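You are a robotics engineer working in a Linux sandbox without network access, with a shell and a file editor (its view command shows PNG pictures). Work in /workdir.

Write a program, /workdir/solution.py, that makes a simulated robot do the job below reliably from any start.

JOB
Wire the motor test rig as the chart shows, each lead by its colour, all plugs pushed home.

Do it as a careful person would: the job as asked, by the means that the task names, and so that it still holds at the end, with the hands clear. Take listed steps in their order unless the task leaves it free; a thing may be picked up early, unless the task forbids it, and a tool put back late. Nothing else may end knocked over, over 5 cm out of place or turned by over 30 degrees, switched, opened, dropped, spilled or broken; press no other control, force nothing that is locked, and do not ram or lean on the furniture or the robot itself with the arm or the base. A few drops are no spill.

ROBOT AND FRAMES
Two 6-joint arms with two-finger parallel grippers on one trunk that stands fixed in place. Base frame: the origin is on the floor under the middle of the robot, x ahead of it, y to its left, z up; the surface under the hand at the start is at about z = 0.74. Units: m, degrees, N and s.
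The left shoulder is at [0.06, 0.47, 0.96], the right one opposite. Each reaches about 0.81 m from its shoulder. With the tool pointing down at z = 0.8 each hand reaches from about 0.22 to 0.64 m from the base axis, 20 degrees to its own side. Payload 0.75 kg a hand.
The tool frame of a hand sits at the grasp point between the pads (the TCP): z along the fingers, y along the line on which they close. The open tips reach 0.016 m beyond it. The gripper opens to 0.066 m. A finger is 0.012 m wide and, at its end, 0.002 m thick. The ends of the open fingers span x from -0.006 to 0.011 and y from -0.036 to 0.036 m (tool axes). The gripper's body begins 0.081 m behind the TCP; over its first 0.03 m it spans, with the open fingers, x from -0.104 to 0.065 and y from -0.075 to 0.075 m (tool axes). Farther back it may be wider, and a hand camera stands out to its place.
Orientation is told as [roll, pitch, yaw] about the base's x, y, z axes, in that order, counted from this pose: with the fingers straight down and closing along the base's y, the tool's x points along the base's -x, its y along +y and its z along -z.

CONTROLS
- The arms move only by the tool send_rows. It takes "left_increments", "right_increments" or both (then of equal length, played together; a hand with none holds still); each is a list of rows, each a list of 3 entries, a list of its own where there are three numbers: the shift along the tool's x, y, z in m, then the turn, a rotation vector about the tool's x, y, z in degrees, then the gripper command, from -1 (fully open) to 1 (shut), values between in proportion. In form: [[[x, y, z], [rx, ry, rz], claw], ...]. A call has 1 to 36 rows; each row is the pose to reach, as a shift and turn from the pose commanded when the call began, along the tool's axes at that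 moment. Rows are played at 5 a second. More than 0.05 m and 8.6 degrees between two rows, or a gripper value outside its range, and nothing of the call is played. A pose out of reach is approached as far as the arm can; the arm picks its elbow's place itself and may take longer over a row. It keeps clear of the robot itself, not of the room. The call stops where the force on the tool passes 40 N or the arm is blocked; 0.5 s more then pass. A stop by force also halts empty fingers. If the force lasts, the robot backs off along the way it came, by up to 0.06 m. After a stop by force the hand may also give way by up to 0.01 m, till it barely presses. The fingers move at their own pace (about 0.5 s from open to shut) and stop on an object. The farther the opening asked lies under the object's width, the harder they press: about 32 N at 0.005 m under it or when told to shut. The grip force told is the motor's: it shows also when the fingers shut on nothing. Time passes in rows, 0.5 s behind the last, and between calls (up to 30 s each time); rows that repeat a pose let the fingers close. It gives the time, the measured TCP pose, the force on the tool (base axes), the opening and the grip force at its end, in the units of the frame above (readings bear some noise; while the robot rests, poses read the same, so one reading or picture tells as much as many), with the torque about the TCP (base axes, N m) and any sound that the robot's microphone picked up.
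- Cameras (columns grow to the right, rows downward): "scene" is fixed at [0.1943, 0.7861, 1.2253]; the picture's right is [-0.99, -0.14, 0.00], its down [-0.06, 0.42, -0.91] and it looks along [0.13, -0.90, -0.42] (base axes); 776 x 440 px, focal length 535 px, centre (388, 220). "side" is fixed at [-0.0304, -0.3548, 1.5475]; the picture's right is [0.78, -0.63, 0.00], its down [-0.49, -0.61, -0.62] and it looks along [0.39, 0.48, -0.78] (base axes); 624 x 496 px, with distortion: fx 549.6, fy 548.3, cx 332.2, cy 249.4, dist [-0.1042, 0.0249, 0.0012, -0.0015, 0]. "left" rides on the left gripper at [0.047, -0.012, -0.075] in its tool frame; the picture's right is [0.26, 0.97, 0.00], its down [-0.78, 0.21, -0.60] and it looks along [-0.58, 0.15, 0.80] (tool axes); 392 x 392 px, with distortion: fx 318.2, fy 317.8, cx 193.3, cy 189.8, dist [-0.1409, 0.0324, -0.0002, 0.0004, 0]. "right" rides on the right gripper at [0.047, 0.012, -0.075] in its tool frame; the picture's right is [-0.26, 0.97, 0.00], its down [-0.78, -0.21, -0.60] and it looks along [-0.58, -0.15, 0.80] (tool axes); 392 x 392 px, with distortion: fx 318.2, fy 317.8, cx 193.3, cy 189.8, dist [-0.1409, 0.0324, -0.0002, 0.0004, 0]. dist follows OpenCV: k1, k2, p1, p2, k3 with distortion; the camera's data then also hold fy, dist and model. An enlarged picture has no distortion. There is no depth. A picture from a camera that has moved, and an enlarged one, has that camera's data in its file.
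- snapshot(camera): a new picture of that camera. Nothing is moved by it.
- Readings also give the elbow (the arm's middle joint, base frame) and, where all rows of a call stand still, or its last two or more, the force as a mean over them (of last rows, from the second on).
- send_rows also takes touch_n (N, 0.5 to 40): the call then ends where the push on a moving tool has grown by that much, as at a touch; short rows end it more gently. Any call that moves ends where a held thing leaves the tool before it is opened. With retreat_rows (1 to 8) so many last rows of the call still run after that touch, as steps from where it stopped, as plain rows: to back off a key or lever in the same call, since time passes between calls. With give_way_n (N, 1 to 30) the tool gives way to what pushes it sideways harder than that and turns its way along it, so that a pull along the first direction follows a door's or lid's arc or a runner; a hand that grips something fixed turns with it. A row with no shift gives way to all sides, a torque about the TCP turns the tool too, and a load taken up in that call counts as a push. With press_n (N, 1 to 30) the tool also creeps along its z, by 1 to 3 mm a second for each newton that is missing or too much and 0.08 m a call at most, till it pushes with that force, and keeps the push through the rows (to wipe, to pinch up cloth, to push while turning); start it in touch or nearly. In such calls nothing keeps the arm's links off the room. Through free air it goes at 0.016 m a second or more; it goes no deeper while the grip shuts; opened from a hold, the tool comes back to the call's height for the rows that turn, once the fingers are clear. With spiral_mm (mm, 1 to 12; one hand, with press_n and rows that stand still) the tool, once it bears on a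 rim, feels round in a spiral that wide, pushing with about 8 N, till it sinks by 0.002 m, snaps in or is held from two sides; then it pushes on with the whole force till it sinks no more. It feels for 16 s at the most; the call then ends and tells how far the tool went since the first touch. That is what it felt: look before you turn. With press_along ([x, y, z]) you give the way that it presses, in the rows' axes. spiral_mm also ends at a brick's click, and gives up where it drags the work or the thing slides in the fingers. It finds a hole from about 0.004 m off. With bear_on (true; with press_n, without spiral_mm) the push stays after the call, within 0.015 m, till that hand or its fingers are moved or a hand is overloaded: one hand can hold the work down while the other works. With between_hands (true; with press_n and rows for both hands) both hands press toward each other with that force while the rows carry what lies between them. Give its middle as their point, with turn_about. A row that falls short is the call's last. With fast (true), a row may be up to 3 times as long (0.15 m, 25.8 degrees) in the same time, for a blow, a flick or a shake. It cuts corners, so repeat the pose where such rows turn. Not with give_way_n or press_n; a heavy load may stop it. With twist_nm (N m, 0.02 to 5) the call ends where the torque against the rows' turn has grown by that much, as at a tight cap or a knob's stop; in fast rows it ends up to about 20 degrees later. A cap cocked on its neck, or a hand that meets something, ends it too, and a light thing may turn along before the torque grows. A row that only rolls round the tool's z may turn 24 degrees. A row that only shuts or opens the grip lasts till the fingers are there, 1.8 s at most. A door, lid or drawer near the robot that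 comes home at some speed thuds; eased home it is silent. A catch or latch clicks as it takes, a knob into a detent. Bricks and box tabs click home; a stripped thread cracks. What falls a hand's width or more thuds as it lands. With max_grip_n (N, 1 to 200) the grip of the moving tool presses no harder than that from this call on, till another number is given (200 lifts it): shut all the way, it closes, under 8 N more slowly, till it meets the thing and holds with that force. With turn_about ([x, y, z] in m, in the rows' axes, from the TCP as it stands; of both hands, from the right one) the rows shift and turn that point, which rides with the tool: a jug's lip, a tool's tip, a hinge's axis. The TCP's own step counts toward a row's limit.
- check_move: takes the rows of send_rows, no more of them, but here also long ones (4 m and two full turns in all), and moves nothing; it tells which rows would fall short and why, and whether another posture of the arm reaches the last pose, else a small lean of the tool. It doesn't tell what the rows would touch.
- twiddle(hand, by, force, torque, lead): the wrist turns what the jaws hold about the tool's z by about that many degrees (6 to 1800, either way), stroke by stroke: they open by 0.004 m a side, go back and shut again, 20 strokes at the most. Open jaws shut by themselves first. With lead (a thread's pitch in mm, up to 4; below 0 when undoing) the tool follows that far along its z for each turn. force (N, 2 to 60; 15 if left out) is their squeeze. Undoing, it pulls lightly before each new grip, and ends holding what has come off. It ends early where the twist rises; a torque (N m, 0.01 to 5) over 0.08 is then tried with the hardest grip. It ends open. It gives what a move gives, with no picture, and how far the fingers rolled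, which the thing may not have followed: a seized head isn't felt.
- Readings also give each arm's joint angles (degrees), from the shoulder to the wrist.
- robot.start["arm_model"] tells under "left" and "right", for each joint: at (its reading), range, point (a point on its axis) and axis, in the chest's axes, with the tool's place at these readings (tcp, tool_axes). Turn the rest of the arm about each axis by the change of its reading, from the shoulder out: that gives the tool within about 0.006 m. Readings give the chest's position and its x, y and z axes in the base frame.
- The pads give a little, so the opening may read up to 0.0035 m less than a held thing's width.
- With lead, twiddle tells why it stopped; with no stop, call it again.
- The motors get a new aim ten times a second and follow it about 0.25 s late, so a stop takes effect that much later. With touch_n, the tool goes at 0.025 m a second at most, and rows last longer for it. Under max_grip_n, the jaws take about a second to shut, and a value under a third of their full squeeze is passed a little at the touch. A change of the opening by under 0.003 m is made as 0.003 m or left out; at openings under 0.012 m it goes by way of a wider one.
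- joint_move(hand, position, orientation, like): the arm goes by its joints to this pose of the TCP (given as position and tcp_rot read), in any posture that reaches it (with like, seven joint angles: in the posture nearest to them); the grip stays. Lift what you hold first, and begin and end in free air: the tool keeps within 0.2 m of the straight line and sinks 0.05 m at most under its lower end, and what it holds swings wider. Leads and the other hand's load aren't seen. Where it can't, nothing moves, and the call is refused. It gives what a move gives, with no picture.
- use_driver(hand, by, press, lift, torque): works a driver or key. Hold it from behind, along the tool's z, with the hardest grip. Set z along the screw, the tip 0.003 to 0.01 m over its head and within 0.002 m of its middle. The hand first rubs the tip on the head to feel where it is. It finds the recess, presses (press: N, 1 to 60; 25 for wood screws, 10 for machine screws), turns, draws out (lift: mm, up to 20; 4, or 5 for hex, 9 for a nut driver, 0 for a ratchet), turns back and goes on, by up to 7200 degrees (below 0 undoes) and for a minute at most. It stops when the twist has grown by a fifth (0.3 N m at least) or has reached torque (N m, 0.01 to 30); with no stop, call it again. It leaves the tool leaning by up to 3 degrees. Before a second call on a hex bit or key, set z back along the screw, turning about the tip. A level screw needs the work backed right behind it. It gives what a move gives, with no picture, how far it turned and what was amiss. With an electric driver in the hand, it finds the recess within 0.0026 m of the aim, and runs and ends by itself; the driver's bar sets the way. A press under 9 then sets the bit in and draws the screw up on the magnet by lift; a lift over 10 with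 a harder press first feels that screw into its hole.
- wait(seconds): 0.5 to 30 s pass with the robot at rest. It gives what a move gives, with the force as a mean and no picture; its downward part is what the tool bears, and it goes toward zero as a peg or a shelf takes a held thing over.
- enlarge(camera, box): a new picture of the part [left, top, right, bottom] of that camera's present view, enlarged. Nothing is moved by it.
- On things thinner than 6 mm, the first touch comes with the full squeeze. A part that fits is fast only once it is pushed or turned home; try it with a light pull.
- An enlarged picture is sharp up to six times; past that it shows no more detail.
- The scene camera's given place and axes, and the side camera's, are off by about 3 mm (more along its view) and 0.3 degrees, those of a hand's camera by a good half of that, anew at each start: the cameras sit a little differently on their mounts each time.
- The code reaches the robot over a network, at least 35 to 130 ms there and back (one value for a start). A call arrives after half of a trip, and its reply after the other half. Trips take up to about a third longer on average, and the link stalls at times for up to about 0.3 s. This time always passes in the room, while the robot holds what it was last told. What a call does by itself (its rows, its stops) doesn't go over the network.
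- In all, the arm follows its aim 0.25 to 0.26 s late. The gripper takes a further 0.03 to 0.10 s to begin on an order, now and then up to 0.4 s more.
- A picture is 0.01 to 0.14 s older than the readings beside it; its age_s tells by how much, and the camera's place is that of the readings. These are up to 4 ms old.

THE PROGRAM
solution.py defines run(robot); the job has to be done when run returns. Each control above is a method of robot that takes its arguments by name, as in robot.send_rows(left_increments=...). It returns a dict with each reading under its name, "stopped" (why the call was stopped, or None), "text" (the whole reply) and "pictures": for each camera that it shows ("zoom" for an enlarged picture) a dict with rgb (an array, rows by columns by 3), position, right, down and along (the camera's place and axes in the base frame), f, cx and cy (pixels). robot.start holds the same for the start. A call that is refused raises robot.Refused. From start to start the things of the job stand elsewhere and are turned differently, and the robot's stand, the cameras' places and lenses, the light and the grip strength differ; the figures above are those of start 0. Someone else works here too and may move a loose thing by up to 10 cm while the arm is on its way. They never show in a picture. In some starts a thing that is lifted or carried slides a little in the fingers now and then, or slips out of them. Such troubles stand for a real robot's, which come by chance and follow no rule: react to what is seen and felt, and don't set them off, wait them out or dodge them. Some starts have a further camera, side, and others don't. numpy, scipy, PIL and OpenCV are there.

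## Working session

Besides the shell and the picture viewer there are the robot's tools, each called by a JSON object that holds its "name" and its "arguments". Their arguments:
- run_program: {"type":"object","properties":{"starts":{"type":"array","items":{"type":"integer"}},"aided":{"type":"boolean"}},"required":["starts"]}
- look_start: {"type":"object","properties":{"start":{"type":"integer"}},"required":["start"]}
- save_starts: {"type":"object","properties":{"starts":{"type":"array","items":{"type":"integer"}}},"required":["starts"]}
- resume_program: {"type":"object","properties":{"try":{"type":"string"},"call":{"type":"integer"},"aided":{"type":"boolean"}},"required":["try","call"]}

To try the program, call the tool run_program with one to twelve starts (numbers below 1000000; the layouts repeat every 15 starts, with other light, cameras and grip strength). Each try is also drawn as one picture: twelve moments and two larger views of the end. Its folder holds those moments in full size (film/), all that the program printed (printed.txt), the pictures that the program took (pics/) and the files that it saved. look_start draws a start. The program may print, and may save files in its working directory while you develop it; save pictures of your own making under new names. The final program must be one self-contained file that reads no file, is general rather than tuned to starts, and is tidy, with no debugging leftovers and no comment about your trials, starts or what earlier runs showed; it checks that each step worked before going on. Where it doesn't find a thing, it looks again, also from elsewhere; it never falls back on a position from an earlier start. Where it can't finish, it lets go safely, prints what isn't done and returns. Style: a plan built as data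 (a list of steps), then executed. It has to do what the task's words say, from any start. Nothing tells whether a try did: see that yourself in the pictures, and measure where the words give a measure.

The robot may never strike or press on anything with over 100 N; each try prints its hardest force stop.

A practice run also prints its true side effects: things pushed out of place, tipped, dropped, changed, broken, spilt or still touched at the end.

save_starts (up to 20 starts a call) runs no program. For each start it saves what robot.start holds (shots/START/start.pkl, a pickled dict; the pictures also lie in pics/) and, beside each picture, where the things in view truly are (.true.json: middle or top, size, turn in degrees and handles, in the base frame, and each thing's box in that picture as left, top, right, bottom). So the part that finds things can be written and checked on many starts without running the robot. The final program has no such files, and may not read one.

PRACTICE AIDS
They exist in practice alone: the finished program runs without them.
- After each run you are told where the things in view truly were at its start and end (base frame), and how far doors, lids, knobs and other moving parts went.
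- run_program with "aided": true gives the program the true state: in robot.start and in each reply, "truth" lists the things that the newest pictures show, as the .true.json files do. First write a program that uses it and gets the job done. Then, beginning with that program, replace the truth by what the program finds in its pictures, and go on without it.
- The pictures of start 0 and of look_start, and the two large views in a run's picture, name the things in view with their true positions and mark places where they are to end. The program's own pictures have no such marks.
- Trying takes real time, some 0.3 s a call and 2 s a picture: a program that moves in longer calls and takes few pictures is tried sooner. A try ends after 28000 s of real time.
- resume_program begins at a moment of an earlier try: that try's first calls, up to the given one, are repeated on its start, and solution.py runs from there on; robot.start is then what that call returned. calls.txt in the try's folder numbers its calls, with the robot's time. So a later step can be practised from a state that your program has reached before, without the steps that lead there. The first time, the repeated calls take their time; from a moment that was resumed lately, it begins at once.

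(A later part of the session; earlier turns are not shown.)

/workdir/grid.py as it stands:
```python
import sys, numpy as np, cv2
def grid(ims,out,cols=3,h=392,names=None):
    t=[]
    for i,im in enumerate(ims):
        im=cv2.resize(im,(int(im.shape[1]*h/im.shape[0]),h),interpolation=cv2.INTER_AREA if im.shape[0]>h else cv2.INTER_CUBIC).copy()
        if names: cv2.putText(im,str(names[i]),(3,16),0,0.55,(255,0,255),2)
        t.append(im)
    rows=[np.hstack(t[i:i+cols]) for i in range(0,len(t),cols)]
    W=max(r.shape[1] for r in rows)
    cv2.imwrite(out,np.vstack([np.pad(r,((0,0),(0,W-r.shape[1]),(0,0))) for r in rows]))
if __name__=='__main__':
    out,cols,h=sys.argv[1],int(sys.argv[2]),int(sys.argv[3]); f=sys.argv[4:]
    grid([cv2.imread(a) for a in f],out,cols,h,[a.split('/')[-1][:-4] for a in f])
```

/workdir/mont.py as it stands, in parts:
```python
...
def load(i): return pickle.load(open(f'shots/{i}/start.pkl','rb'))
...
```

{"name": "run_program", "arguments": {"starts": [0,15,30], "aided": true}}

```text
start 0: the program ran to its end; ended at 142 s after 180 calls; force stops 0; side effects: none; picture: runs/004_start0/film.png
truly, at the start (base frame, m): black test lead middle [0.238, 0.041, 0.743]; black banana plug middle [0.322, 0.092, 0.746], turned -74.0 degrees; black banana plug middle [0.337, 0.042, 0.746], turned -74.0 degrees; red test lead middle [0.239, 0.265, 0.743]; red banana plug middle [0.337, 0.282, 0.746], turned -95.0 degrees; red banana plug middle [0.332, 0.23, 0.746], turned -95.0 degrees; yellow test lead middle [0.268, -0.193, 0.743]; yellow banana plug middle [0.351, -0.138, 0.746], turned -72.0 degrees; yellow banana plug middle [0.367, -0.187, 0.746], turned -72.0 degrees; blue test lead middle [0.29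, -0.096, 0.743]; blue banana plug middle [0.36, -0.026, 0.746], turned -61.0 degrees; blue banana plug middle [0.386, -0.072, 0.746], turned -61.0 degrees; wiring chart middle [0.668, 0.005, 0.873], turned -90.0 degrees; blue resistor block middle [0.362, -0.448, 0.765], turned -90.0 degrees; transistor block middle [0.432, -0.448, 0.766], turned -90.0 degrees
truly, at the end (base frame, m): black test lead middle [0.238, 0.041, 0.743]; black banana plug middle [0.322, 0.092, 0.746], turned -74.0 degrees; black banana plug middle [0.337, 0.042, 0.746], turned -74.0 degrees; red test lead middle [0.239, 0.265, 0.743]; red banana plug middle [0.337, 0.282, 0.746], turned -95.0 degrees; red banana plug middle [0.332, 0.23, 0.746], turned -95.0 degrees; yellow test lead middle [0.268, -0.193, 0.743]; yellow banana plug middle [0.351, -0.138, 0.746], turned -72.0 degrees; yellow banana plug middle [0.367, -0.187, 0.746], turned -72.0 degrees; blue test lead middle [0.29, -0.096, 0.743]; blue banana plug middle [0.36, -0.026, 0.746], turned -61.0 degrees; blue banana plug middle [0.386, -0.072, 0.746], turned -61.0 degrees; blue resistor block middle [0.362, -0.448, 0.765], turned -90.0 degrees; capacitor block middle [0.362, -0.5, 0.766], turned -90.0 degrees; transistor block middle [0.432, -0.448, 0.766], turned -90.0 degrees; lamp block middle [0.362, -0.552, 0.768], turned -90.0 degrees
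 [65.3, 45.5, 0.0, 56.4, -16.4, 79.5, 80.6]
149 snapshot  0.3s ['right'] None None
150 enlarge  0.2s ['zoom'] None None
151 send_rows  0.5s [] None 119.3
   err mm [ 4.6 -1.9 -6.1] deg [-0.6  0.3 -0.4] F [0.7, 3.0, -0.6] w 0.0661 [71.4, 34.5, 0.0, 103.3, -66.2, 41.2, 116.2]
152 snapshot  0.3s ['right'] None None
153 enlarge  0.2s ['zoom'] None None
154 send_rows  0.3s [] None 121.0
   err mm [-4.3  0.6  7.1] deg [0.7 0.1 0.1] F [-1.2, -2.8, 1.7] w 0.0661 [58.3, 36.1, 0.0, 88.9, -30.0, 38.4, 63.9]
155 snapshot  0.2s ['right'] None None
156 enlarge  0.2s ['zoom'] None None
157 send_rows  0.4s [] None 122.9
   err mm [ 3.9 -1.3 -0.2] deg [-0.2 -0.2  0.3] F [0.3, -1.7, -0.4] w 0.0661 [63.9, 51.1, 0.0, 60.7, -30.1, 63.8, 78.5]
158 snapshot  0.2s ['right'] None None
159 enlarge  0.2s ['zoom'] None None
160 send_rows  0.3s [] None 124.6
   err mm [ -1.4  -0.3 -10.5] deg [-0.8  0.5 -0. ] F [1.1, 5.0, -1.7] w 0.0661 [71.9, 44.8, 0.0, 73.9, -38.2, 59.2, 97.3]
161 snapshot  0.2s ['right'] None None
162 enlarge  0.2s ['zoom'] None None
163 send_rows  0.4s [] None 126.5
   err mm [-2.3  2.3  2. ] deg [ 0.3 -0.3  0.4] F [0.8, 4.3, -1.9] w 0.0661 [71.4, 38.2, 0.0, 95.5, -64.2, 42.7, 106.7]
164 snapshot  0.3s ['right'] None None
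165 enlarge  0.2s ['zoom'] None None
166 send_rows  0.4s [] None 128.4
   err mm [ 0.1 -0.1  9.5] deg [ 0.5 -0.   0.2] F [-0.8, -3.9, 0.9] w 0.0661 [68.1, 49.8, 0.0, 71.1, -49.4, 55.3, 108.2]
167 snapshot  0.2s ['right'] None None
168 enlarge  0.2s ['zoom'] None None
169 send_rows  0.4s [] None 130.6
   err mm [ 0.   0.3 -8.4] deg [-0.3  0.  -0.9] F [1.8, 3.8, -1.9] w 0.0661 [64.1, 34.3, 0.0, 95.7, -43.7, 33.9, 81.4]
170 snapshot  0.2s ['right'] None None
171 enlarge  0.2s ['zoom'] None None
172 send_rows  0.5s [] None 133.1
   err mm [-1.4 -0.5  7.9] deg [ 0.4 -0.   0.9] F [-3.1, -5.4, -0.2] w 0.0661 [63.9, 51.6, 0.0, 46.2, -15.9, 78.8, 84.3]
173 snapshot  0.2s ['right'] None None
174 enlarge  0.2s ['zoom'] None None
175 send_rows  0.7s [] None 135.8
   err mm [ -0.2   1.1 -10.5] deg [-0.7  0.5 -0.8] F [2.4, 4.0, -1.4] w 0.0661 [55.8, 39.8, 0.0, 80.3, -14.0, 43.8, 38.0]
176 snapshot  0.3s ['right'] None None
177 enlarge  0.2s ['zoom'] None None
178 send_rows  0.4s [] None 137.8
   err mm [ 0.6 -6.1 -4.1] deg [-0.5  0.3  0.3] F [0.7, -0.4, -1.8] w 0.0661 [60.8, 33.6, 0.0, 75.7, -19.5, 62.5, 68.2]
179 send_rows  0.9s [] None 141.6
   err mm [-1.2  2.2  2.4] deg [ 2.2 -0.7  0.1] F [1.5, 0.8, 0.7] w 0.0661 [14.9, -34.6, 0.0, 134.5, -3.7, 59.6, 16.4]

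start 15: the program ran to its end; ended at 145 s after 180 calls; force stops 0; side effects: none; picture: runs/004_start15/film.png
truly, at the start (base frame, m): black test lead middle [0.238, 0.041, 0.743]; black banana plug middle [0.322, 0.092, 0.746], turned -74.0 degrees; black banana plug middle [0.337, 0.042, 0.746], turned -74.0 degrees; red test lead middle [0.239, 0.265, 0.743]; red banana plug middle [0.337, 0.282, 0.746], turned -95.0 degrees; red banana plug middle [0.332, 0.23, 0.746], turned -95.0 degrees; yellow test lead middle [0.268, -0.193, 0.743]; yellow banana plug middle [0.351, -0.138, 0.746], turned -72.0 degrees; yellow banana plug middle [0.367, -0.187, 0.746], turned -72.0 degrees; blue test lead middle [0.29, -0.096, 0.743]; blue banana plug middle [0.36, -0.026, 0.746], turned -61.0 degrees; blue banana plug middle [0.386, -0.072, 0.746], turned -61.0 degrees; wiring chart middle [0.668, 0.005, 0.873], turned -90.0 degrees; blue resistor block middle [0.362, -0.448, 0.765], turned -90.0 degrees; transistor block middle [0.432, -0.448, 0.766], turned -90.0 degrees
truly, at the end (base frame, m): black test lead middle [0.238, 0.041, 0.743]; black banana plug middle [0.322, 0.092, 0.746], turned -74.0 degrees; black banana plug middle [0.337, 0.042, 0.746], turned -74.0 degrees; red test lead middle [0.239, 0.265, 0.743]; red banana plug middle [0.337, 0.282, 0.746], turned -95.0 degrees; red banana plug middle [0.332, 0.23, 0.746], turned -95.0 degrees; yellow test lead middle [0.268, -0.193, 0.743]; yellow banana plug middle [0.351, -0.138, 0.746], turned -72.0 degrees; yellow banana plug middle [0.367, -0.187, 0.746], turned -72.0 degrees; blue test lead middle [0.29, -0.096, 0.743]; blue banana plug middle [0.36, -0.026,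 0.746], turned -61.0 degrees; blue banana plug middle [0.386, -0.072, 0.746], turned -61.0 degrees; blue resistor block middle [0.362, -0.448, 0.765], turned -90.0 degrees; capacitor block middle [0.362, -0.5, 0.766], turned -90.0 degrees; transistor block middle [0.432, -0.448, 0.766], turned -90.0 degrees; lamp block middle [0.362, -0.552, 0.768], turned -90.0 degrees
 0.0661 [65.4, 45.1, 0.0, 57.3, -16.2, 78.8, 80.1]
149 snapshot  0.3s ['right'] None None
150 enlarge  0.2s ['zoom'] None None
151 send_rows  0.5s [] None 121.8
   err mm [ 6.4 -1.6 -5.3] deg [-0.8  0.2 -0.7] F [0.6, 2.9, -1.6] w 0.0661 [71.3, 34.7, 0.0, 102.8, -65.7, 41.7, 115.6]
152 snapshot  0.2s ['right'] None None
153 enlarge  0.2s ['zoom'] None None
154 send_rows  0.4s [] None 123.5
   err mm [-6.8 -0.9  7.3] deg [0.9 0.1 0.1] F [-3.0, -3.0, -0.5] w 0.0661 [58.4, 35.6, 0.0, 89.7, -30.1, 38.2, 64.2]
155 snapshot  0.2s ['right'] None None
156 enlarge  0.2s ['zoom'] None None
157 send_rows  0.4s [] None 125.5
   err mm [1.3 0.5 0. ] deg [-0.5 -0.2  0.3] F [-1.7, -3.5, 1.2] w 0.0661 [64.3, 51.4, 0.0, 60.1, -30.1, 64.5, 78.5]
158 snapshot  0.2s ['right'] None None
159 enlarge  0.2s ['zoom'] None None
160 send_rows  0.4s [] None 127.3
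   err mm [  0.4  -0.1 -10.8] deg [-0.7  0.1  0. ] F [1.3, 4.6, -1.8] w 0.0661 [71.8, 45.0, 0.0, 73.9, -38.6, 59.1, 97.5]
161 snapshot  0.3s ['right'] None None
162 enlarge  0.2s ['zoom'] None None
163 send_rows  0.4s [] None 129.3
   err mm [-1.5  0.9  1.6] deg [ 0.5 -0.1  0.2] F [0.6, 3.9, -1.5] w 0.0661 [71.2, 38.1, 0.0, 95.6, -63.9, 42.5, 106.7]
164 snapshot  0.3s ['right'] None None
165 enlarge  0.2s ['zoom'] None None
166 send_rows  0.4s [] None 131.3
   err mm [-0.7  0.7  9.2] deg [ 0.4 -0.1  0.2] F [-1.3, -3.3, 1.8] w 0.0661 [68.3, 50.0, 0.0, 70.8, -49.4, 55.5, 108.2]
167 snapshot  0.3s ['right'] None None
168 enlarge  0.2s ['zoom'] None None
169 send_rows  0.4s [] None 133.4
   err mm [ 2.5  0.6 -9.1] deg [-0.4  0.1 -1. ] F [2.0, 3.3, -3.2] w 0.0661 [63.8, 34.6, 0.0, 95.3, -43.6, 34.0, 81.1]
170 snapshot  0.3s ['right'] None None
171 enlarge  0.2s ['zoom'] None None
172 send_rows  0.6s [] None 136.0
   err mm [-2.2 -1.1  8. ] deg [ 0.4 -0.   0.8] F [-3.2, -6.0, -0.4] w 0.0661 [64.0, 51.3, 0.0, 46.6, -15.9, 78.6, 84.5]
173 snapshot  0.2s ['right'] None None
174 enlarge  0.2s ['zoom'] None None
175 send_rows  0.7s [] None 138.8
   err mm [ 0.2 -0.5 -9.6] deg [-0.4  0.7 -0.4] F [2.7, 3.6, -2.1] w 0.0661 [55.5, 39.4, 0.0, 80.7, -13.3, 43.5, 37.1]
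176 snapshot  0.3s ['right'] None None
177 enlarge  0.2s ['zoom'] None None
178 send_rows  0.5s [] None 140.9
   err mm [-1.4 -5.4 -5.2] deg [-0.9  0.3  0.1] F [-0.4, -0.5, -1.9] w 0.0661 [61.0, 33.6, 0.0, 75.8, -19.8, 63.0, 68.7]
179 send_rows  1.0s [] None 144.7
   err mm [0.1 3.2 0.8] deg [ 2.5 -1.  -0.2] F [1.7, 0.3, 0.1] w 0.0661 [15.0, -34.5, 0.0, 134.9, -3.5, 58.7, 16.7]

start 30: the program ran to its end; ended at 139 s after 180 calls; force stops 0; side effects: none; picture: runs/004_start30/film.png
truly, at the start (base frame, m): black test lead middle [0.238, 0.042, 0.743]; black banana plug middle [0.322, 0.092, 0.746], turned -74.0 degrees; black banana plug middle [0.337, 0.042, 0.746], turned -74.0 degrees; red test lead middle [0.239, 0.265, 0.743]; red banana plug middle [0.336, 0.282, 0.746], turned -95.0 degrees; red banana plug middle [0.332, 0.23, 0.746], turned -95.0 degrees; yellow test lead middle [0.269, -0.193, 0.743]; yellow banana plug middle [0.351, -0.138, 0.746], turned -71.0 degrees; yellow banana plug middle [0.367, -0.187, 0.746], turned -71.0 degrees; blue test lead middle [0.29, -0.096, 0.743]; blue banana plug middle [0.36, -0.026, 0.746], turned -61.0 degrees; blue banana plug middle [0.386, -0.072, 0.746], turned -61.0 degrees; wiring chart middle [0.668, 0.005, 0.873], turned -90.0 degrees; blue resistor block middle [0.362, -0.448, 0.765], turned -90.0 degrees; transistor block middle [0.432, -0.448, 0.766], turned -90.0 degrees; capacitor block middle [0.362, -0.5, 0.766], turned -90.0 degrees
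truly, at the end (base frame, m): black test lead middle [0.238, 0.042, 0.743]; black banana plug middle [0.322, 0.092, 0.746], turned -74.0 degrees; black banana plug middle [0.337, 0.042, 0.746], turned -74.0 degrees; red test lead middle [0.239, 0.265, 0.743]; red banana plug middle [0.336, 0.282, 0.746], turned -95.0 degrees; red banana plug middle [0.332, 0.23, 0.746], turned -95.0 degrees; yellow test lead middle [0.269, -0.193, 0.743]; yellow banana plug middle [0.351, -0.138, 0.746], turned -71.0 degrees; yellow banana plug middle [0.367, -0.187, 0.746], turned -71.0 degrees; blue test lead middle [0.29, -0.096, 0.743]; blue banana plug middle [0.36, -0.026, 0.746], turned -61.0 degrees; blue banana plug middle [0.386, -0.072, 0.746], turned -61.0 degrees; blue resistor block middle [0.362, -0.448, 0.765], turned -90.0 degrees; capacitor block middle [0.362, -0.5, 0.766], turned -90.0 degrees; transistor block middle [0.432, -0.448, 0.766], turned -90.0 degrees; lamp block middle [0.362, -0.552, 0.768], turned -90.0 degrees
3.6, 0.2] w 0.066 [65.4, 45.6, 0.0, 56.3, -16.4, 79.4, 80.3]
149 snapshot  0.3s ['right'] None None
150 enlarge  0.2s ['zoom'] None None
151 send_rows  0.5s [] None 117.1
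   err mm [ 6.3 -2.8 -6.4] deg [-0.7  0.3 -0.6] F [1.8, 2.4, -0.4] w 0.066 [71.2, 34.6, 0.0, 103.1, -65.9, 41.4, 115.9]
152 snapshot  0.3s ['right'] None None
153 enlarge  0.2s ['zoom'] None None
154 send_rows  0.4s [] None 118.8
   err mm [-6.   1.9  7.4] deg [0.7 0.1 0.6] F [-2.3, -2.7, 0.6] w 0.066 [58.5, 36.1, 0.0, 88.9, -29.8, 38.5, 63.5]
155 snapshot  0.2s ['right'] None None
156 enlarge  0.2s ['zoom'] None None
157 send_rows  0.4s [] None 120.6
   err mm [ 4.8 -1.4 -1. ] deg [-0.4 -0.1  0.3] F [-2.0, -4.0, 1.1] w 0.066 [63.8, 51.4, 0.0, 60.2, -30.0, 64.1, 78.2]
158 snapshot  0.2s ['right'] None None
159 enlarge  0.2s ['zoom'] None None
160 send_rows  0.4s [] None 122.3
   err mm [-2.1 -0.7 -9.7] deg [-0.7  0.5 -0.2] F [2.4, 4.1, -2.3] w 0.066 [71.9, 44.6, 0.0, 74.1, -38.3, 59.2, 97.5]
161 snapshot  0.2s ['right'] None None
162 enlarge  0.2s ['zoom'] None None
163 send_rows  0.4s [] None 124.2
   err mm [-0.5  3.   1.6] deg [ 0.  -0.5 -0. ] F [2.2, 3.5, -1.1] w 0.066 [71.4, 38.6, 0.0, 94.7, -63.8, 43.3, 106.3]
164 snapshot  0.3s ['right'] None None
165 enlarge  0.2s ['zoom'] None None
166 send_rows  0.4s [] None 126.0
   err mm [ 0.7 -1.9  8.9] deg [ 0.6 -0.   0.1] F [-0.6, -2.3, 1.2] w 0.066 [68.0, 49.5, 0.0, 71.7, -49.6, 54.9, 108.6]
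167 snapshot  0.2s ['right'] None None
168 enlarge  0.2s ['zoom'] None None
169 send_rows  0.4s [] None 128.1
   err mm [-0.5  1.9 -8.4] deg [-0.3  0.1 -0.6] F [2.0, 3.0, -1.8] w 0.066 [64.1, 34.3, 0.0, 95.5, -43.5, 33.8, 81.0]
170 snapshot  0.2s ['right'] None None
171 enlarge  0.2s ['zoom'] None None
172 send_rows  0.5s [] None 130.6
   err mm [-1.1 -0.6  9.1] deg [0.4 0.  1. ] F [-3.0, -4.9, -0.1] w 0.066 [63.9, 51.6, 0.0, 46.0, -15.9, 79.1, 84.2]
173 snapshot  0.3s ['right'] None None
174 enlarge  0.2s ['zoom'] None None
175 send_rows  0.6s [] None 133.2
   err mm [ -0.7   0.3 -10.5] deg [-0.5  0.5 -1. ] F [2.0, 2.9, -0.6] w 0.066 [55.8, 39.6, 0.0, 80.7, -14.1, 43.5, 38.5]
176 snapshot  0.3s ['right'] None None
177 enlarge  0.2s ['zoom'] None None
178 send_rows  0.5s [] None 135.3
   err mm [-0.3 -5.9 -4.6] deg [-0.5  0.1  0.2] F [1.0, -0.3, -1.1] w 0.066 [61.0, 33.3, 0.0, 76.3, -19.9, 62.3, 68.7]
179 send_rows  1.0s [] None 139.1
   err mm [-1.1  5.   2.9] deg [ 2.  -0.6  0. ] F [0.2, 1.6, 0.0] w 0.066 [16.0, -34.3, 0.0, 134.2, -4.3, 59.8, 17.8]
```

```bash
cd /workdir; mkdir -p src; cat > vis0.py <<'E'
import numpy as np, cv2, pickle
from scipy.spatial.transform import Rotation as Rot
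np.set_printoptions(precision=4,suppress=True,linewidth=160)
def frame(p=(0,0,0),R=np.eye(3)):
    T=np.eye(4); T[:3,:3]=R; T[:3,3]=p; return T
def twist(v): return frame(v[:3],Rot.from_rotvec(v[3:]).as_matrix())
def untwist(T): return np.r_[T[:3,3],Rot.from_matrix(T[:3,:3]).as_rotvec()]
def on_table(x,y,yaw,z=0.74): return twist(np.array([x,y,z,0,0,yaw]))
def moved(T,P): return P@T[:3,:3].T+T[:3,3]
inv=np.linalg.inv
class View:
    def __init__(s,pic):
        s.rgb=pic['rgb']; s.f=np.array([pic['f'],pic.get('fy',pic['f'])]); s.c=np.array([pic['cx'],pic['cy']])
        s.dist=np.array(pic.get('dist',np.zeros(5)))
        s.read=frame(pic['position'],Rot.from_matrix(np.column_stack([pic['right'],pic['down'],pic['along']])).as_matrix())
        s.img=cv2.GaussianBlur(np.sqrt(s.rgb.astype(np.float32)/255),(0,0),0.8)
    def project(s,P):
        xy=P[...,:2]/np.maximum(P[...,2:],1e-3); k1,k2,p1,p2,_=s.dist
        x,y=xy[...,0],xy[...,1]; r2=np.minimum(x*x+y*y,1.5); g=1+k1*r2+k2*r2*r2
        return np.stack([x*g+2*p1*x*y+p2*(r2+2*x*x),y*g+p1*(r2+2*y*y)+2*p2*x*y],-1)*s.f+s.c
    def sample(s,uv,img=None):
        uv=uv.astype(np.float32)
        return cv2.remap(s.img if img is None else img,uv[...,0],uv[...,1],cv2.INTER_LINEAR,borderMode=cv2.BORDER_REPLICATE)
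    def inside(s,uv,m=3):
        h,w=s.rgb.shape[:2]; return (uv[...,0]>m)&(uv[...,1]>m)&(uv[...,0]<w-1-m)&(uv[...,1]<h-1-m)
def block(lo,hi,r):
    a=np.radians(np.arange(0,91,22.5)); A,B=np.meshgrid(a,a)
    o=np.stack([np.cos(A)*np.cos(B),np.sin(A)*np.cos(B),np.sin(B)],-1).reshape(-1,3)[:21]
    lo,hi=np.array(lo),np.array(hi)
    return np.vstack([(lo+hi)/2+np.array([i,j,k])*((hi-lo)/2-r+r*o) for i in(-1,1) for j in(-1,1) for k in(-1,1)])
def ring(x,y,z,r,n=48):
    a=np.arange(n)*2*np.pi/n; return np.stack([np.full(n,x),y+r*np.cos(a),z+r*np.sin(a)],-1)
def outline(view,T,V,step=6):
    C=moved(T,V)
    if C[:,2].min()<0.02: return None
    q=(C[:,:2]/C[:,2:]*view.f).astype(np.float32)
    h=cv2.convexHull(q,returnPoints=False)[:,0]; g=np.roll(h,-1)
    d=q[g]-q[h]; L=np.linalg.norm(d,axis=1); S=np.r_[0,np.cumsum(L)]
    t=np.linspace(0,S[-1],int(np.clip(S[-1]/step,12,300)),endpoint=False)
    i=np.searchsorted(S,t,side='right')-1; w=((t-S[i])/L[i])[:,None]
    n=np.stack([d[i,1],-d[i,0]],-1)/L[i,None]
    return h[i],g[i],w,n
def seek(view,uv,n,L):
    t=np.arange(-L-1,L+1.01,0.5)
    tang=np.stack([-n[:,1],n[:,0]],-1)
    pr=sum(view.sample(uv[:,None]+n[:,None]*t[None,:,None]+k*tang[:,None]) for k in(-1.2,0,1.2))/3
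    g=np.linalg.norm(pr[:,2:]-pr[:,:-2],axis=-1); t=t[1:-1]
    peak=(g[:,1:-1]>=g[:,2:])&(g[:,1:-1]>=g[:,:-2])
    sc=np.where(peak,g[:,1:-1]*np.exp(-(t[1:-1]/L)**2),0); j=sc.argmax(1)+1; r=np.arange(len(j))
    a,b,c=g[r,j-1],g[r,j],g[r,j+1]
    return t[j]+0.25*(a-c)/np.minimum(a-2*b+c,-1e-6), np.where(sc.max(1)>0,b,0)
E
cat > ba.py <<'E'
from vis0 import *
import sys
from grid import grid
from scipy.spatial import ConvexHull
names=['W','D','H','r','zs','R','rh','xs','y0','y1','y2','y3']
G=np.array([[.106,.07,.072,.002,.033,.008,.0022,-.0002,.022,-.022,0,0],[.176,.07,.072,.002,.033,.008,.0022,-.0002,.063,.021,-.021,-.063],[.106,.07,.072,.002,.033,.008,.0022,-.0002,.021,-.021,0,0]])
NS=[2,4,2]
def parts(g,b):
    W,D,H,r,zs,R,rh,xs=g[:8]
    P=[block([0,-W/2,0],[D,W/2,H],r)]
    for y in g[8:8+NS[b]]: P+=[ring(xs,y,zs,R),ring(xs,y,zs,rh)]
    return P
B=np.array([[.461,.241,0],[.461,.037,0],[.461,-.168,0]])
def dark(view):
    m=(cv2.GaussianBlur(view.rgb,(0,0),1.5).max(-1)<0).astype(np.uint8); return m
def gather(view,Tc,L,G,B):
    out=[]
    for b in range(3):
        T=inv(Tc)@on_table(*B[b])
        for k,V in enumerate(parts(G[b],b)):
            o=outline(view,T,V,5)
            if o is None: continue
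            h,g,w,n=o; uv=view.project(moved(T,V[h]*(1-w)+V[g]*w))
            ok=view.inside(uv,L+2)
            if view.mask is not None: ok&=view.sample(uv[None],view.mask)[0]==0
            if ok.sum()<3: continue
            h,g,w,n,uv=h[ok],g[ok],w[ok],n[ok],uv[ok]
            d,s=seek(view,uv,n,L); ok=s>0.008
            out.append((b,k,h[ok],g[ok],w[ok],n[ok],(uv+n*d[:,None])[ok]))
    return out
def resid(view,Tc,M,PP,B):
    Ti=inv(Tc); Ts=[Ti@on_table(*b) for b in B]
    return np.concatenate([((view.project(moved(Ts[b],PP[b][k][h]*(1-w)+PP[b][k][g]*w))-uv)*n).sum(1) for b,k,h,g,w,n,uv in M])
def fmask(view,pic0,h):
    P=[np.array([[0,205],[96,141],[112,168],[72,392],[0,392]]),np.array([[298,90],[392,90],[392,392],[388,300],[298,125]])]
    m=np.zeros(view.rgb.shape[:2],np.uint8)
    for p in P:
        p=p.astype(float)
        if h=='left': p[:,0]=392-p[:,0]+2
        p=np.vstack([a+(b-a)*t for a,b in zip(p,np.roll(p,-1,0)) for t in np.linspace(0,1,5)])
        K=np.array([[pic0['f'],0,pic0['cx']],[0,pic0['fy'],pic0['cy']],[0,0,1]])
        xy=cv2.undistortPoints(p[None],K,np.array(pic0['dist']))[:,0]
        cv2.fillPoly(m,[view.project(np.c_[xy,np.ones(len(xy))]).astype(np.int32)],1)
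    return cv2.dilate(m,np.ones((int(view.f[0]/20),)*2))
def coarse(view,Tc,G,B,rad):
    gx=cv2.Sobel(view.img,-1,1,0); gy=cv2.Sobel(view.img,-1,0,1)
    acc=np.zeros((2*rad+1,)*2,np.float32); H,W=gx.shape[:2]
    maps=[np.pad(cv2.GaussianBlur(np.minimum(np.linalg.norm(gx*np.cos(a)+gy*np.sin(a),axis=-1),0.25)*(1 if view.mask is None else view.mask==0),(0,0),1.5),rad) for a in np.arange(8)*np.pi/8]
    for b in range(3):
        T=inv(Tc)@on_table(*B[b])
        for k,V in enumerate(parts(G[b],b)):
            o=outline(view,T,V,5 if k==0 else 2)
            if o is None: continue
            h,g,w,n=o; uv=view.project(moved(T,V[h]*(1-w)+V[g]*w)); ok=view.inside(uv)
            for (u,v),m in zip(np.round(uv[ok]).astype(int),n[ok]):
                acc+=maps[int(round(np.arctan2(m[1],m[0])/np.pi*8))%8][v:v+2*rad+1,u:u+2*rad+1]
    v,u=np.unravel_index(acc.argmax(),acc.shape)
    return Tc@twist(np.array([0,0,0,(v-rad)/view.f[1],-(u-rad)/view.f[0],0]))
def fit(view,Tc,G,B,Ls=(10,6,4,3,3)):
    PP=[parts(G[b],b) for b in range(3)]; S=np.array([.008]*3+[.05]*3)
    for L in Ls:
        M=gather(view,Tc,L,G,B)
        for it in range(3):
            r=resid(view,Tc,M,PP,B); J=np.stack([(resid(view,Tc@twist(e*1e-6),M,PP,B)-r)/1e-6 for e in np.eye(6)],1)
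            w=1/(1+(r/(L/4))**2)**2/4
            e0=untwist(inv(view.read)@Tc)
            Tc=Tc@twist(-np.linalg.solve(J.T@(J*w[:,None])+np.diag(S**-2),J.T@(w*r)+e0/S**2))
    return Tc,M,r
def draw(view,Tc,G,B):
    im=view.rgb[...,::-1].copy(); im=cv2.resize(im,None,fx=2,fy=2)
    for b in range(3):
        T=inv(Tc)@on_table(*B[b])
        for k,V in enumerate(parts(G[b],b)):
            o=outline(view,T,V,4)
            if o is None: continue
            h,g,w,n=o; uv=view.project(moved(T,V[h]*(1-w)+V[g]*w))
            for u in uv[view.inside(uv)]: cv2.circle(im,tuple(np.round(u*2+.5).astype(int)),1,(255,0,255) if view.mask is None or not view.mask[int(u[1]),int(u[0])] else (0,255,0),-1)
    return im
if __name__=='__main__':
    VV=[]
    for st in (0,15,30):
        D=pickle.load(open(f'runs/004_start{st}/log.pkl','rb')); L=D['log']
        for i,l in enumerate(L):
            if l['name']=='snapshot':
                h=l['k']['camera']; pic=l['o']['pictures'][h]; v=View(pic); v.mask=fmask(v,pic,h); v.h=h; v.st=st; v.state=l['state']
                T=coarse(v,v.read,G,B,30); v.T,M,r=fit(v,T,G,B); v.q=(np.abs(r)<1).mean(); VV.append(v)
                z=View(L[i+1]['o']['pictures']['zoom']); z.mask=fmask(z,pic,h); v.z=z
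            elif l['name']=='enlarge' and l['k']['camera'] in('scene','side') and st==0:
                v=View(l['o']['pictures']['zoom']); v.mask=None; v.h='fix'; v.st=st; v.z=None
                T=coarse(v,v.read,G,B,20); v.T,M,r=fit(v,T,G,B); v.q=(np.abs(r)<1).mean(); VV.append(v)
    pickle.dump(VV,open('vv.pkl','wb'))
    grid([draw(v,v.T,G,B) for v in VV[6:62:5]],'v/a.png',4,480)
E
time python3 ba.py
```

```text
real	0m21.252s
user	0m18.166s
sys	0m3.183s
```

View /workdir/v/a.png

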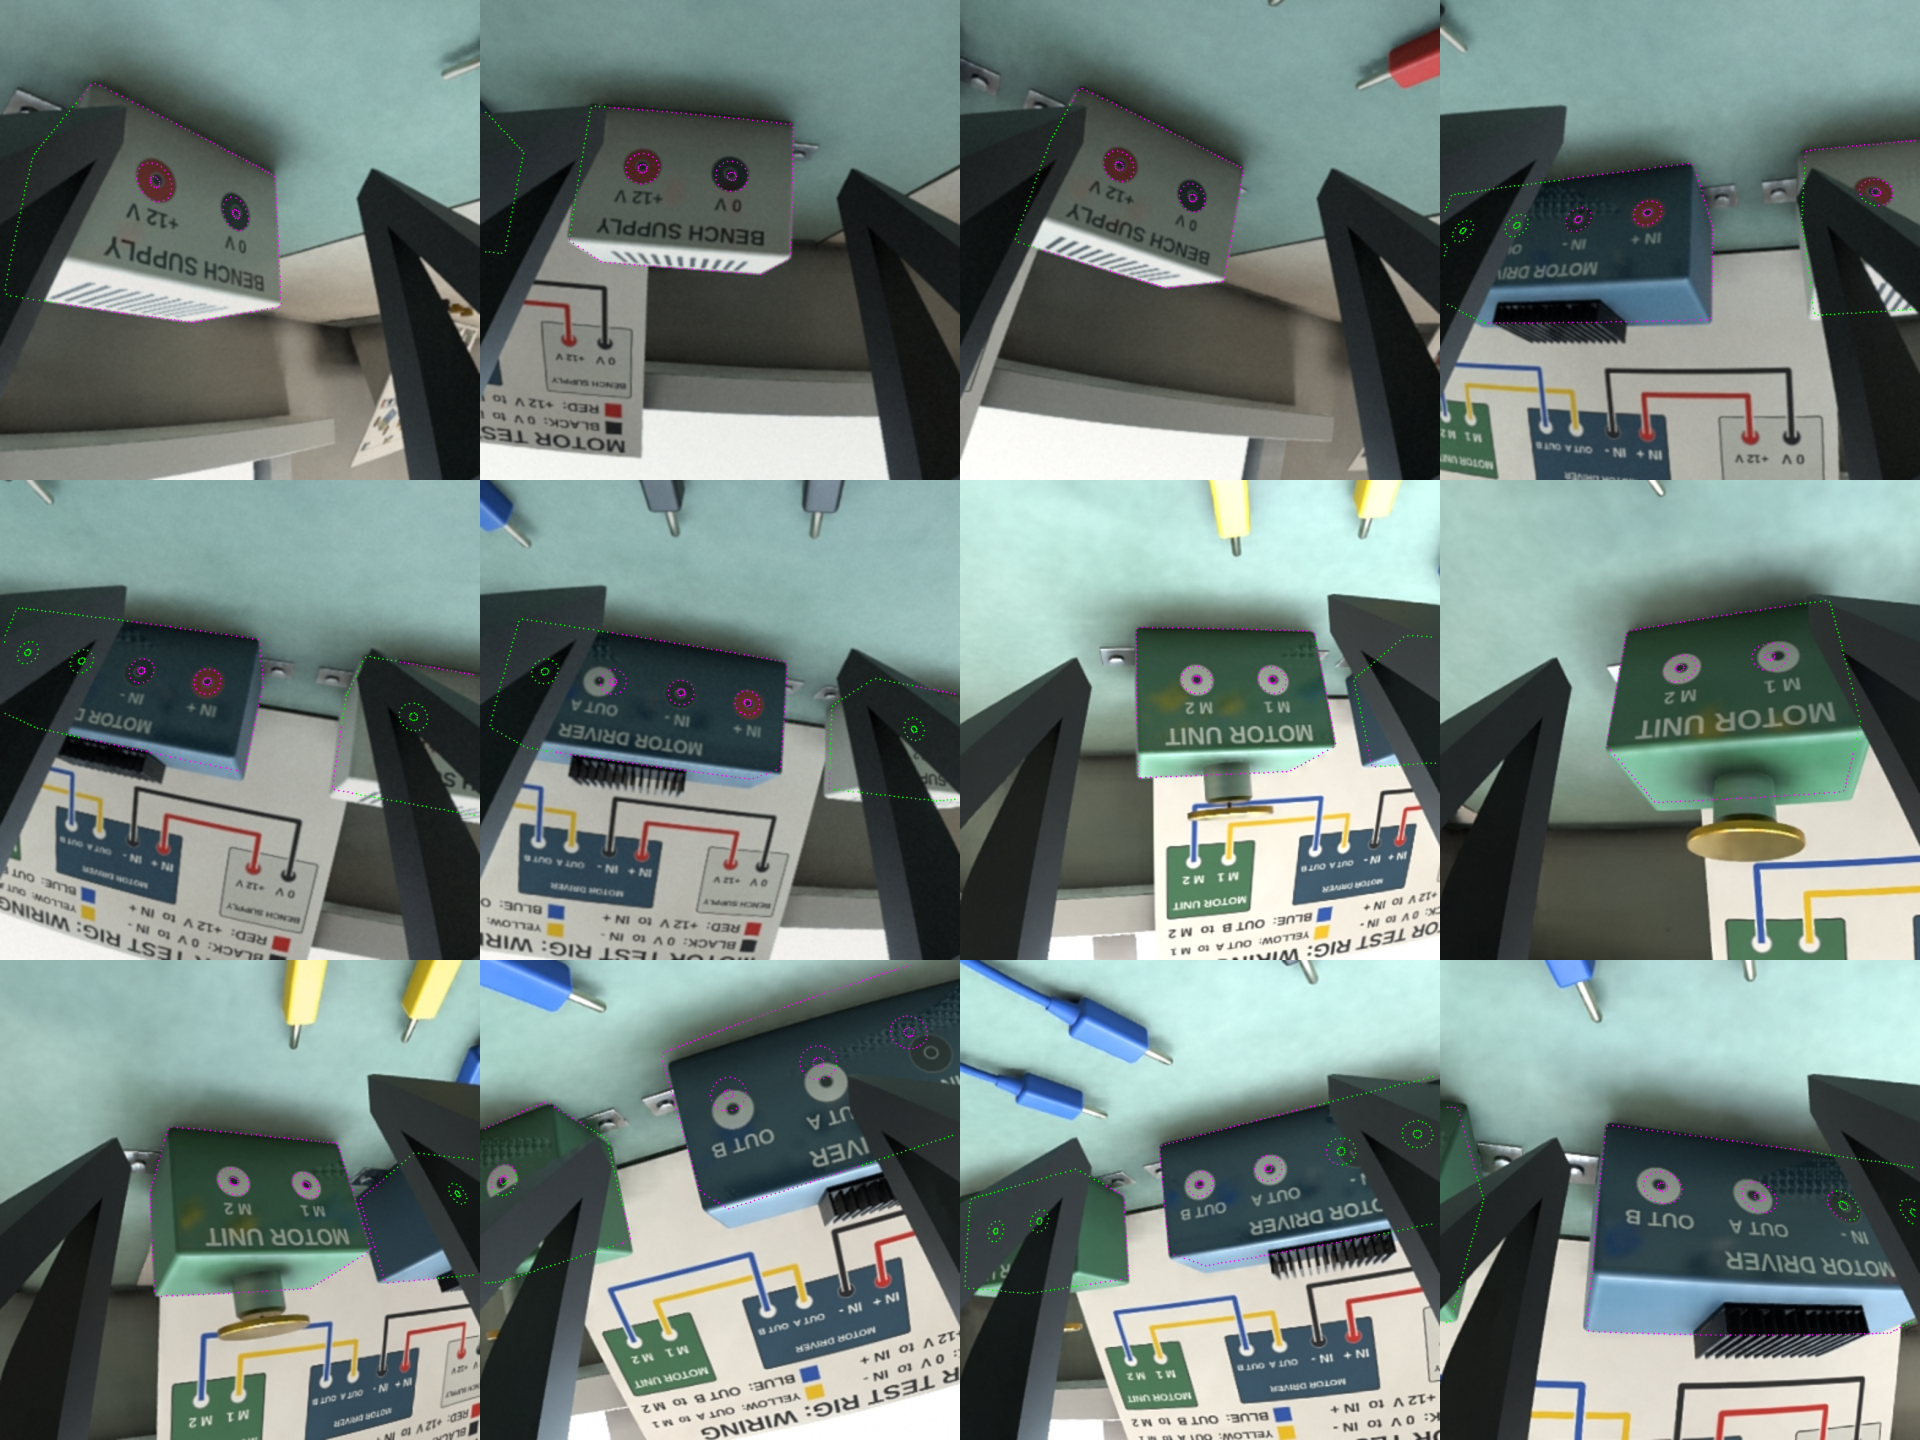

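```bash
cd /workdir; cat > ba2.py <<'E'
from ba import *
VV=pickle.load(open('vv.pkl','rb'))
G[1,8:12]=[.065,.024,-.024,-.065]; G[:,2]=[.072,.075,.075]; G[:,5]=.0085
def unpack(x): return x[:36].reshape(3,12),x[36:].reshape(3,3)
x=np.r_[G.ravel(),B.ravel()]; x0=x.copy()
for rnd in range(7):
    G,B=unpack(x); PP=[parts(G[b],b) for b in range(3)]
    dP=[]
    for e in np.eye(45):
        g,b=unpack(x+e*1e-6); dP.append(([parts(g[k],k) for k in range(3)],b))
    H=np.eye(45)/0.02**2; rhs=(x-x0)/0.02**2
    for k in(7,19,31): H[k,k]+=1e12
    qs=[]
    for v in VV:
        if rnd in(0,3): v.T=coarse(v,v.read,G,B,30)
        v.T,M,r=fit(v,v.T,G,B,(8,5,3) if rnd<5 else (3,)); v.q=(np.abs(r)<1).mean(); qs.append(v.q)
        if v.q<0.6: continue
        u=v
        if v.z is not None and rnd>3:
            u=v.z; u.T,M,r=fit(u,v.T,G,B,(4,3))
        Jc=np.stack([(resid(u,u.T@twist(e*1e-6),M,PP,B)-r)/1e-6 for e in np.eye(6)],1)
        Jg=np.stack([(resid(u,u.T,M,p,b)-r)/1e-6 for p,b in dP],1)
        w=1/(1+(r/1.)**2)**2/4; S=np.array([.008]*3+[.05]*3) if v.h!='fix' else np.array([.003]*3+[.005]*3)
        A=Jc.T@(Jc*w[:,None])+np.diag(S**-2); C=Jg.T@(Jc*w[:,None]); gc=Jc.T@(w*r)+untwist(inv(u.read)@u.T)/S**2
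        H+=Jg.T@(Jg*w[:,None])-C@np.linalg.solve(A,C.T); rhs+=Jg.T@(w*r)-C@np.linalg.solve(A,gc)
    x=x-np.linalg.solve(H,rhs); G,B=unpack(x)
    print(rnd,np.percentile(qs,[10,50,90]))
print(names);print(np.round(G*1e3,2));print(B)
pickle.dump((VV,G,B),open('vv2.pkl','wb'))
for st in (0,15,30):
  for h in('left','right','fix'):
    E=np.array([np.r_[(v.T[:3,3]-v.read[:3,3])*1e3,Rot.from_matrix(v.T[:3,:3]@v.read[:3,:3].T).as_rotvec(degrees=True)] for v in VV if v.st==st and v.h==h and v.q>0.6])
    if len(E): print(st,h,len(E),E.mean(0).round(2),E.std(0).round(2))
E
time python3 ba2.py
```

```text
0 [0.5852 0.7318 0.8197]
1 [0.6316 0.8364 0.9142]
2 [0.6657 0.8988 0.971 ]
3 [0.7487 0.9184 0.98  ]
4 [0.7931 0.9328 0.9852]
5 [0.7785 0.9206 0.9727]
6 [0.7896 0.9205 0.9739]
['W', 'D', 'H', 'r', 'zs', 'R', 'rh', 'xs', 'y0', 'y1', 'y2', 'y3']
[[109.64  74.29  74.15   2.84  32.73   9.31   2.22  -0.2   22.12 -21.97  11.88  11.88]
 [178.27  73.87  74.21   2.73  33.27   9.06   2.37  -0.2   65.49  23.76 -23.84 -65.47]
 [109.11  74.44  74.41   2.84  33.69   9.06   2.47  -0.2   21.89 -21.89  11.88  11.88]]
[[ 0.4587  0.2417 -0.0139]
 [ 0.4559  0.0371 -0.0104]
 [ 0.4531 -0.1664 -0.0259]]
0 left 28 [1.59 0.43 1.68 0.53 0.09 0.68] [1.79 1.33 1.68 0.35 1.31 0.46]
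0 right 28 [-1.37 -4.29 -1.72 -2.47 -0.66  0.33] [1.81 1.79 1.79 0.35 1.08 0.48]
0 fix 1 [-5.16 -0.92 -8.    0.21 -0.04 -0.34] [0. 0. 0. 0. 0. 0.]
15 left 28 [ 0.58  1.93 -1.93  0.46  0.42  0.83] [2.36 1.46 1.36 0.29 1.18 0.42]
15 right 28 [-3.79 -3.6   0.63 -2.36 -0.65  0.37] [1.71 1.84 1.54 0.38 0.99 0.55]
30 left 28 [ 3.27  3.88 -1.    0.38  0.41  0.75] [2.31 1.98 1.43 0.32 1.21 0.43]
30 right 28 [-0.69 -2.45 -1.15 -2.39 -0.5   0.57] [1.71 1.89 1.7  0.35 1.06 0.52]
real	1m16.776s
user	1m13.823s
sys	0m2.988s
```

```bash
cd /workdir; cat > kin.py <<'E'
from ba import *
VV,G,B=pickle.load(open('vv2.pkl','rb'))
G=np.array([[.11,.075,.075,.003,.034,.009,.0023,-.0002,.022,-.022,0,0],[.18,.075,.075,.003,.034,.009,.0023,-.0002,.066,.024,-.024,-.066],[.11,.075,.075,.003,.034,.009,.0023,-.0002,.022,-.022,0,0]])
a=-0.0138; B=np.array([[.456-np.sin(a)*d,.037+np.cos(a)*d,a] for d in(.205,0,-.205)])
for v in VV:
    if v.h!='fix': v.T,M,r=fit(v,v.T,G,B,(5,3,3)); v.q=(np.abs(r)<1).mean(); v.n=len(r); v.Tz,M,r=fit(v.z,v.T,G,B,(5,3,3)); v.img=v.z.img=None
pickle.dump((VV,G,B),open('vv3.pkl','wb'))
E
python3 kin.py; cat > kin2.py <<'E'
from ba import *
VV,G,B=pickle.load(open('vv3.pkl','rb'))
J6=[0,1,3,4,5,6]
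def axes(m,q):
    T=frame([0,0,.96]); out=[]
    for j in J6:
        a,p=np.array(m['axis'][j]),np.array(m['point'][j]); a=a/np.linalg.norm(a)
        out.append((T[:3,:3]@a,moved(T,p)))
        R=Rot.from_rotvec(a*np.radians(q[j]-m['at'][j])).as_matrix(); T=T@frame(p-R@p,R)
    return out,moved(T,np.array(m['tcp']))
for st in (0,15,30):
  m=pickle.load(open(f'runs/004_start{st}/log.pkl','rb'))['start']['arm_model']
  for h in('left','right'):
    A=[];y=[];Q=[];fk=[];Js=[]
    for v in VV:
        if v.st==st and v.h==h and v.q>0.7:
            q=v.state[h+'_joint angles']; ax,tcp=axes(m[h],q); c=v.read[:3,3]
            fk.append(tcp-v.state[h+'_position'])
            J=np.array([np.r_[np.cross(a,c-p),a] for a,p in ax]).T
            Jm=np.r_[v.read[:3,:3],np.zeros((3,3))]
            A.append(np.c_[J,Jm]); y.append(np.r_[v.T[:3,3]-c,Rot.from_matrix(v.T[:3,:3]@v.read[:3,:3].T).as_rotvec()]); Q.append(q); Js.append(J)
    A=np.array(A);y=np.array(y);W=np.array([1e3]*3+[150]*3)
    x=np.linalg.lstsq(np.r_[(A*W[:,None]).reshape(-1,9),np.diag([20]*6+[300]*3)],np.r_[(y*W).ravel(),np.zeros(9)],rcond=None)[0]
    r=y-A@x
    print(st,h,'dq',np.degrees(x[:6]).round(2),x[6:].round(4),'res',(r.std(0)*([1e3]*3+[57.3]*3)).round(2),'fk',np.abs(fk).max().round(4))
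    if st==0:
        for q,J,e in zip(Q,Js,y): print('   ',np.array(q)[J6],np.degrees(np.linalg.solve(J,e)).round(1))
E
python3 kin2.py
```

```text
0 left dq [-0.14  0.11 -0.48  1.24  1.12 -1.42] [ 0.0007  0.0023 -0.0014] res [1.68 0.82 1.93 0.14 0.81 0.24] fk 0.0006
    [ 52.9  31.6 102.3 -40.5  56.3 107.9] [-0.4 -0.3 -0.6  2.   1.3 -2.7]
    [ 47.4   5.2 133.7 -38.6  26.1  75.3] [-0.7 -0.6 -0.4  3.3  1.2 -3.7]
    [  33.4    3.1  145.5 -101.7    3.5  107.8] [-0.4 -0.3 -0.6  3.9  0.9 -3.4]
    [ 49.5  19.2 117.8 -40.2  38.7  97.2] [-0.6 -0.6 -0.5  2.8  1.1 -3.6]
    [ 37.3  14.7 123.4 -16.6  24.2  44.9] [-0.6 -0.2 -0.6  3.6  1.5 -4.1]
    [ 52.2  15.3 138.  -94.   30.2 128.7] [-0.1 -0.6 -0.   1.1  1.  -1.2]
    [ 62.6  23.5 131.2 -82.8  43.8 146.7] [ 0.1 -0.7  0.1  1.4  1.2 -1.5]
    [ 49.8  18.2 114.9 -28.9  41.   97.8] [-0.5 -0.2 -0.9  2.5  1.7 -3. ]
    [ 60.   24.3 113.6 -49.2  51.8 114.2] [-0.2 -0.6 -0.4  2.   1.2 -2.5]
    [ 37.8  11.3 123.2  -8.4  29.4  44.7] [-0.6 -0.1 -1.   3.2  2.  -3.7]
    [ 58.9  20.  122.8 -58.9  42.3 126.2] [-0.4 -1.  -0.   2.2  0.8 -2.8]
    [ 59.   21.1 131.5 -82.5  38.7 134.2] [ 0.  -0.5  0.1  1.   1.2 -1.1]
    [ 52.   19.5 108.9 -25.6  53.   87.5] [-0.5 -0.2 -0.9  2.1  1.6 -2.6]
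    [ 43.9  18.6 118.2 -30.1  30.9  85.3] [-0.7 -0.3 -0.7  3.4  1.4 -4.1]
    [ 73.5  42.7  84.6 -48.8  66.6 120.5] [-0.2 -0.6  0.1  1.3  1.1 -1.5]
    [ 52.7  18.7 114.5 -26.9  28.6  45.7] [-0.1 -0.3 -0.3  1.6  1.3 -1.3]
    [ 60.9  29.3 114.7 -80.8  32.2 119.4] [-0.3 -0.5  0.   0.7  0.9 -1.1]
    [ 65.5  48.8  75.  -45.9  67.2 115.6] [-0.2 -0.5 -0.1  1.4  1.1 -1.7]
    [ 65.6  27.5 121.6 -92.6  33.2 140.4] [ 0.2 -0.5  1.  -1.7  1.8  1.5]
    [ 69.7  49.1  65.5 -36.8  79.1 109.6] [-0.2 -0.5  0.2  1.2  0.9 -1.5]
    [ 59.8  19.6 125.2 -78.2  21.2 114.1] [-0.  -0.1 -0.1 -0.3  1.5  0.7]
    [  57.4   19.8  129.7 -124.3   18.5  149. ] [-0.3 -0.5  0.  -0.3  1.3  0.1]
    [ 58.8  23.4 108.6 -33.9  30.5  73.9] [-0.1 -0.4  0.2  0.5  0.7 -0.6]
    [ 52.4  26.1 107.5 -25.4  21.8  43.8] [-0.  -0.2 -0.2  1.3  1.  -1.3]
    [ 59.5  41.3  72.  -20.6  64.6  76.5] [-0.1 -0.4 -0.1  1.3  1.  -1.5]
    [ 70.6  32.4 100.1 -50.3  46.2 102.4] [-0.2 -0.6  0.1  1.3  1.  -1.5]
    [ 65.2  29.1 113.8 -79.7  30.7 123.2] [ 1.5  0.2  1.2 -5.1  3.2  5.7]
    [  60.5   29.7  117.4 -110.6   27.8  145.1] [ 0.8  0.4  1.1 -4.2  4.4  4.3]
0 right dq [ 0.09 -0.2   0.28 -0.64  1.9  -1.26] [-0.0006 -0.0012 -0.0018] res [0.78 1.09 0.97 0.14 0.32 0.2 ] fk 0.0006
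    [ 52.7  13.6 120.5 -33.7  35.7  63.8] [ 0.7 -0.4  0.5 -1.   2.3 -0.2]
    [ 58.6  20.  113.5 -39.6  41.   92.6] [ 0.5 -0.3  0.4 -0.6  2.2 -0.8]
    [ 53.5  13.2 133.4 -76.9  20.2 104.2] [ 0.8 -0.4  0.4  0.6  2.7 -1.7]
    [ 55.4  29.  104.5 -42.2  45.6  94.9] [ 0.4 -0.4  0.8 -0.7  1.8 -0.7]
    [ 54.6  25.7 106.6 -33.9  41.4  90. ] [ 0.4 -0.4  0.8 -0.9  1.8 -0.6]
    [  55.4   16.   144.5 -132.1   32.2  164.4] [ 0.9 -0.2  0.4  0.7  2.4 -1.9]
    [ 47.1  10.9 138.4 -95.7  12.4 114.9] [ 0.7 -0.2  0.7 -2.4  2.6  1. ]
    [ 50.2  25.8 100.6 -23.8  48.9  66.7] [ 0.4 -0.5  0.9 -0.9  1.7 -0.5]
    [ 45.7  17.9 127.4 -66.3  11.5  90.2] [ 0.4 -0.4  0.8 -3.4  2.   1.7]
    [ 66.4  28.2  99.8 -38.8  58.9 110.2] [ 0.4 -0.   0.1 -0.4  2.3 -0.9]
    [ 41.5  19.4 120.3 -16.   16.8  34.6] [ 0.4 -0.5  0.9 -2.5  1.5  1.1]
    [ 48.5  20.6 112.2 -26.8  32.7  74.9] [ 0.5 -0.4  0.8 -1.3  1.8 -0. ]
    [ 40.3  10.7 131.1 -12.4  10.6  22.6] [ 0.4 -0.4  0.8 -3.2  1.3  1.5]
    [ 57.1  21.4 118.4 -56.4  33.1 112.9] [ 0.5 -0.2  0.5 -0.7  2.2 -0.6]
    [ 57.   24.8  99.6 -19.3  39.   42.4] [ 0.2 -0.4  0.5 -0.8  1.7 -0.9]
    [ 68.1  43.7  79.3 -43.6  55.3  99.4] [ 0.2 -0.5  0.9 -0.8  1.6 -1. ]
    [ 64.2  38.6  70.9 -16.7  69.   70.7] [ 0.2 -0.7  1.1 -0.6  1.3 -1.2]
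    [ 65.6  38.4  91.  -57.7  41.1 109.7] [ 0.3 -0.3  0.6 -0.9  2.  -0.9]
    [ 65.3  45.5  56.4 -16.4  79.5  80.6] [ 0.2 -0.9  1.4 -0.4  1.2 -1.3]
    [ 71.4  34.5 103.3 -66.2  41.2 116.2] [ 0.4 -0.1  0.3 -0.8  2.3 -0.8]
    [ 58.3  36.1  88.9 -30.   38.4  63.9] [ 0.2 -0.5  0.8 -1.   1.7 -0.8]
    [ 63.9  51.1  60.7 -30.1  63.8  78.5] [ 0.2 -0.5  1.  -0.8  1.7 -1. ]
    [ 71.9  44.8  73.9 -38.2  59.2  97.3] [ 0.2 -0.4  0.7 -0.6  1.7 -1.2]
    [ 71.4  38.2  95.5 -64.2  42.7 106.7] [ 0.9 -0.   1.7 -4.3  2.1  2.5]
    [ 68.1  49.8  71.1 -49.4  55.3 108.2] [ 0.2 -0.4  0.8 -0.7  1.8 -1. ]
    [ 64.1  34.3  95.7 -43.7  33.9  81.4] [ 0.2 -0.3  0.5 -0.9  1.8 -0.9]
    [ 63.9  51.6  46.2 -15.9  78.8  84.3] [ 0.1 -0.9  1.5 -0.4  1.2 -1.3]
    [ 55.8  39.8  80.3 -14.   43.8  38. ] [ 0.2 -0.5  0.9 -1.   1.2 -0.8]
15 left dq [-0.03  0.05 -0.34  1.63  1.1  -1.35] [ 0.0026 -0.0002  0.0004] res [1.34 0.71 1.47 0.14 0.64 0.18] fk 0.0009
15 right dq [ 0.18 -0.33  0.39 -0.67  1.88 -1.1 ] [ 0.0001 -0.0003 -0.0042] res [0.97 1.08 0.78 0.17 0.28 0.16] fk 0.0007
30 left dq [-0.14 -0.1  -0.22  1.53  1.01 -1.43] [0.0032 0.0008 0.0028] res [1.48 0.94 1.62 0.17 0.7  0.23] fk 0.0006
30 right dq [ 0.17 -0.25  0.32 -0.47  1.82 -1.41] [ 0.0014 -0.0005 -0.0007] res [0.82 1.08 1.   0.15 0.31 0.15] fk 0.0007
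```

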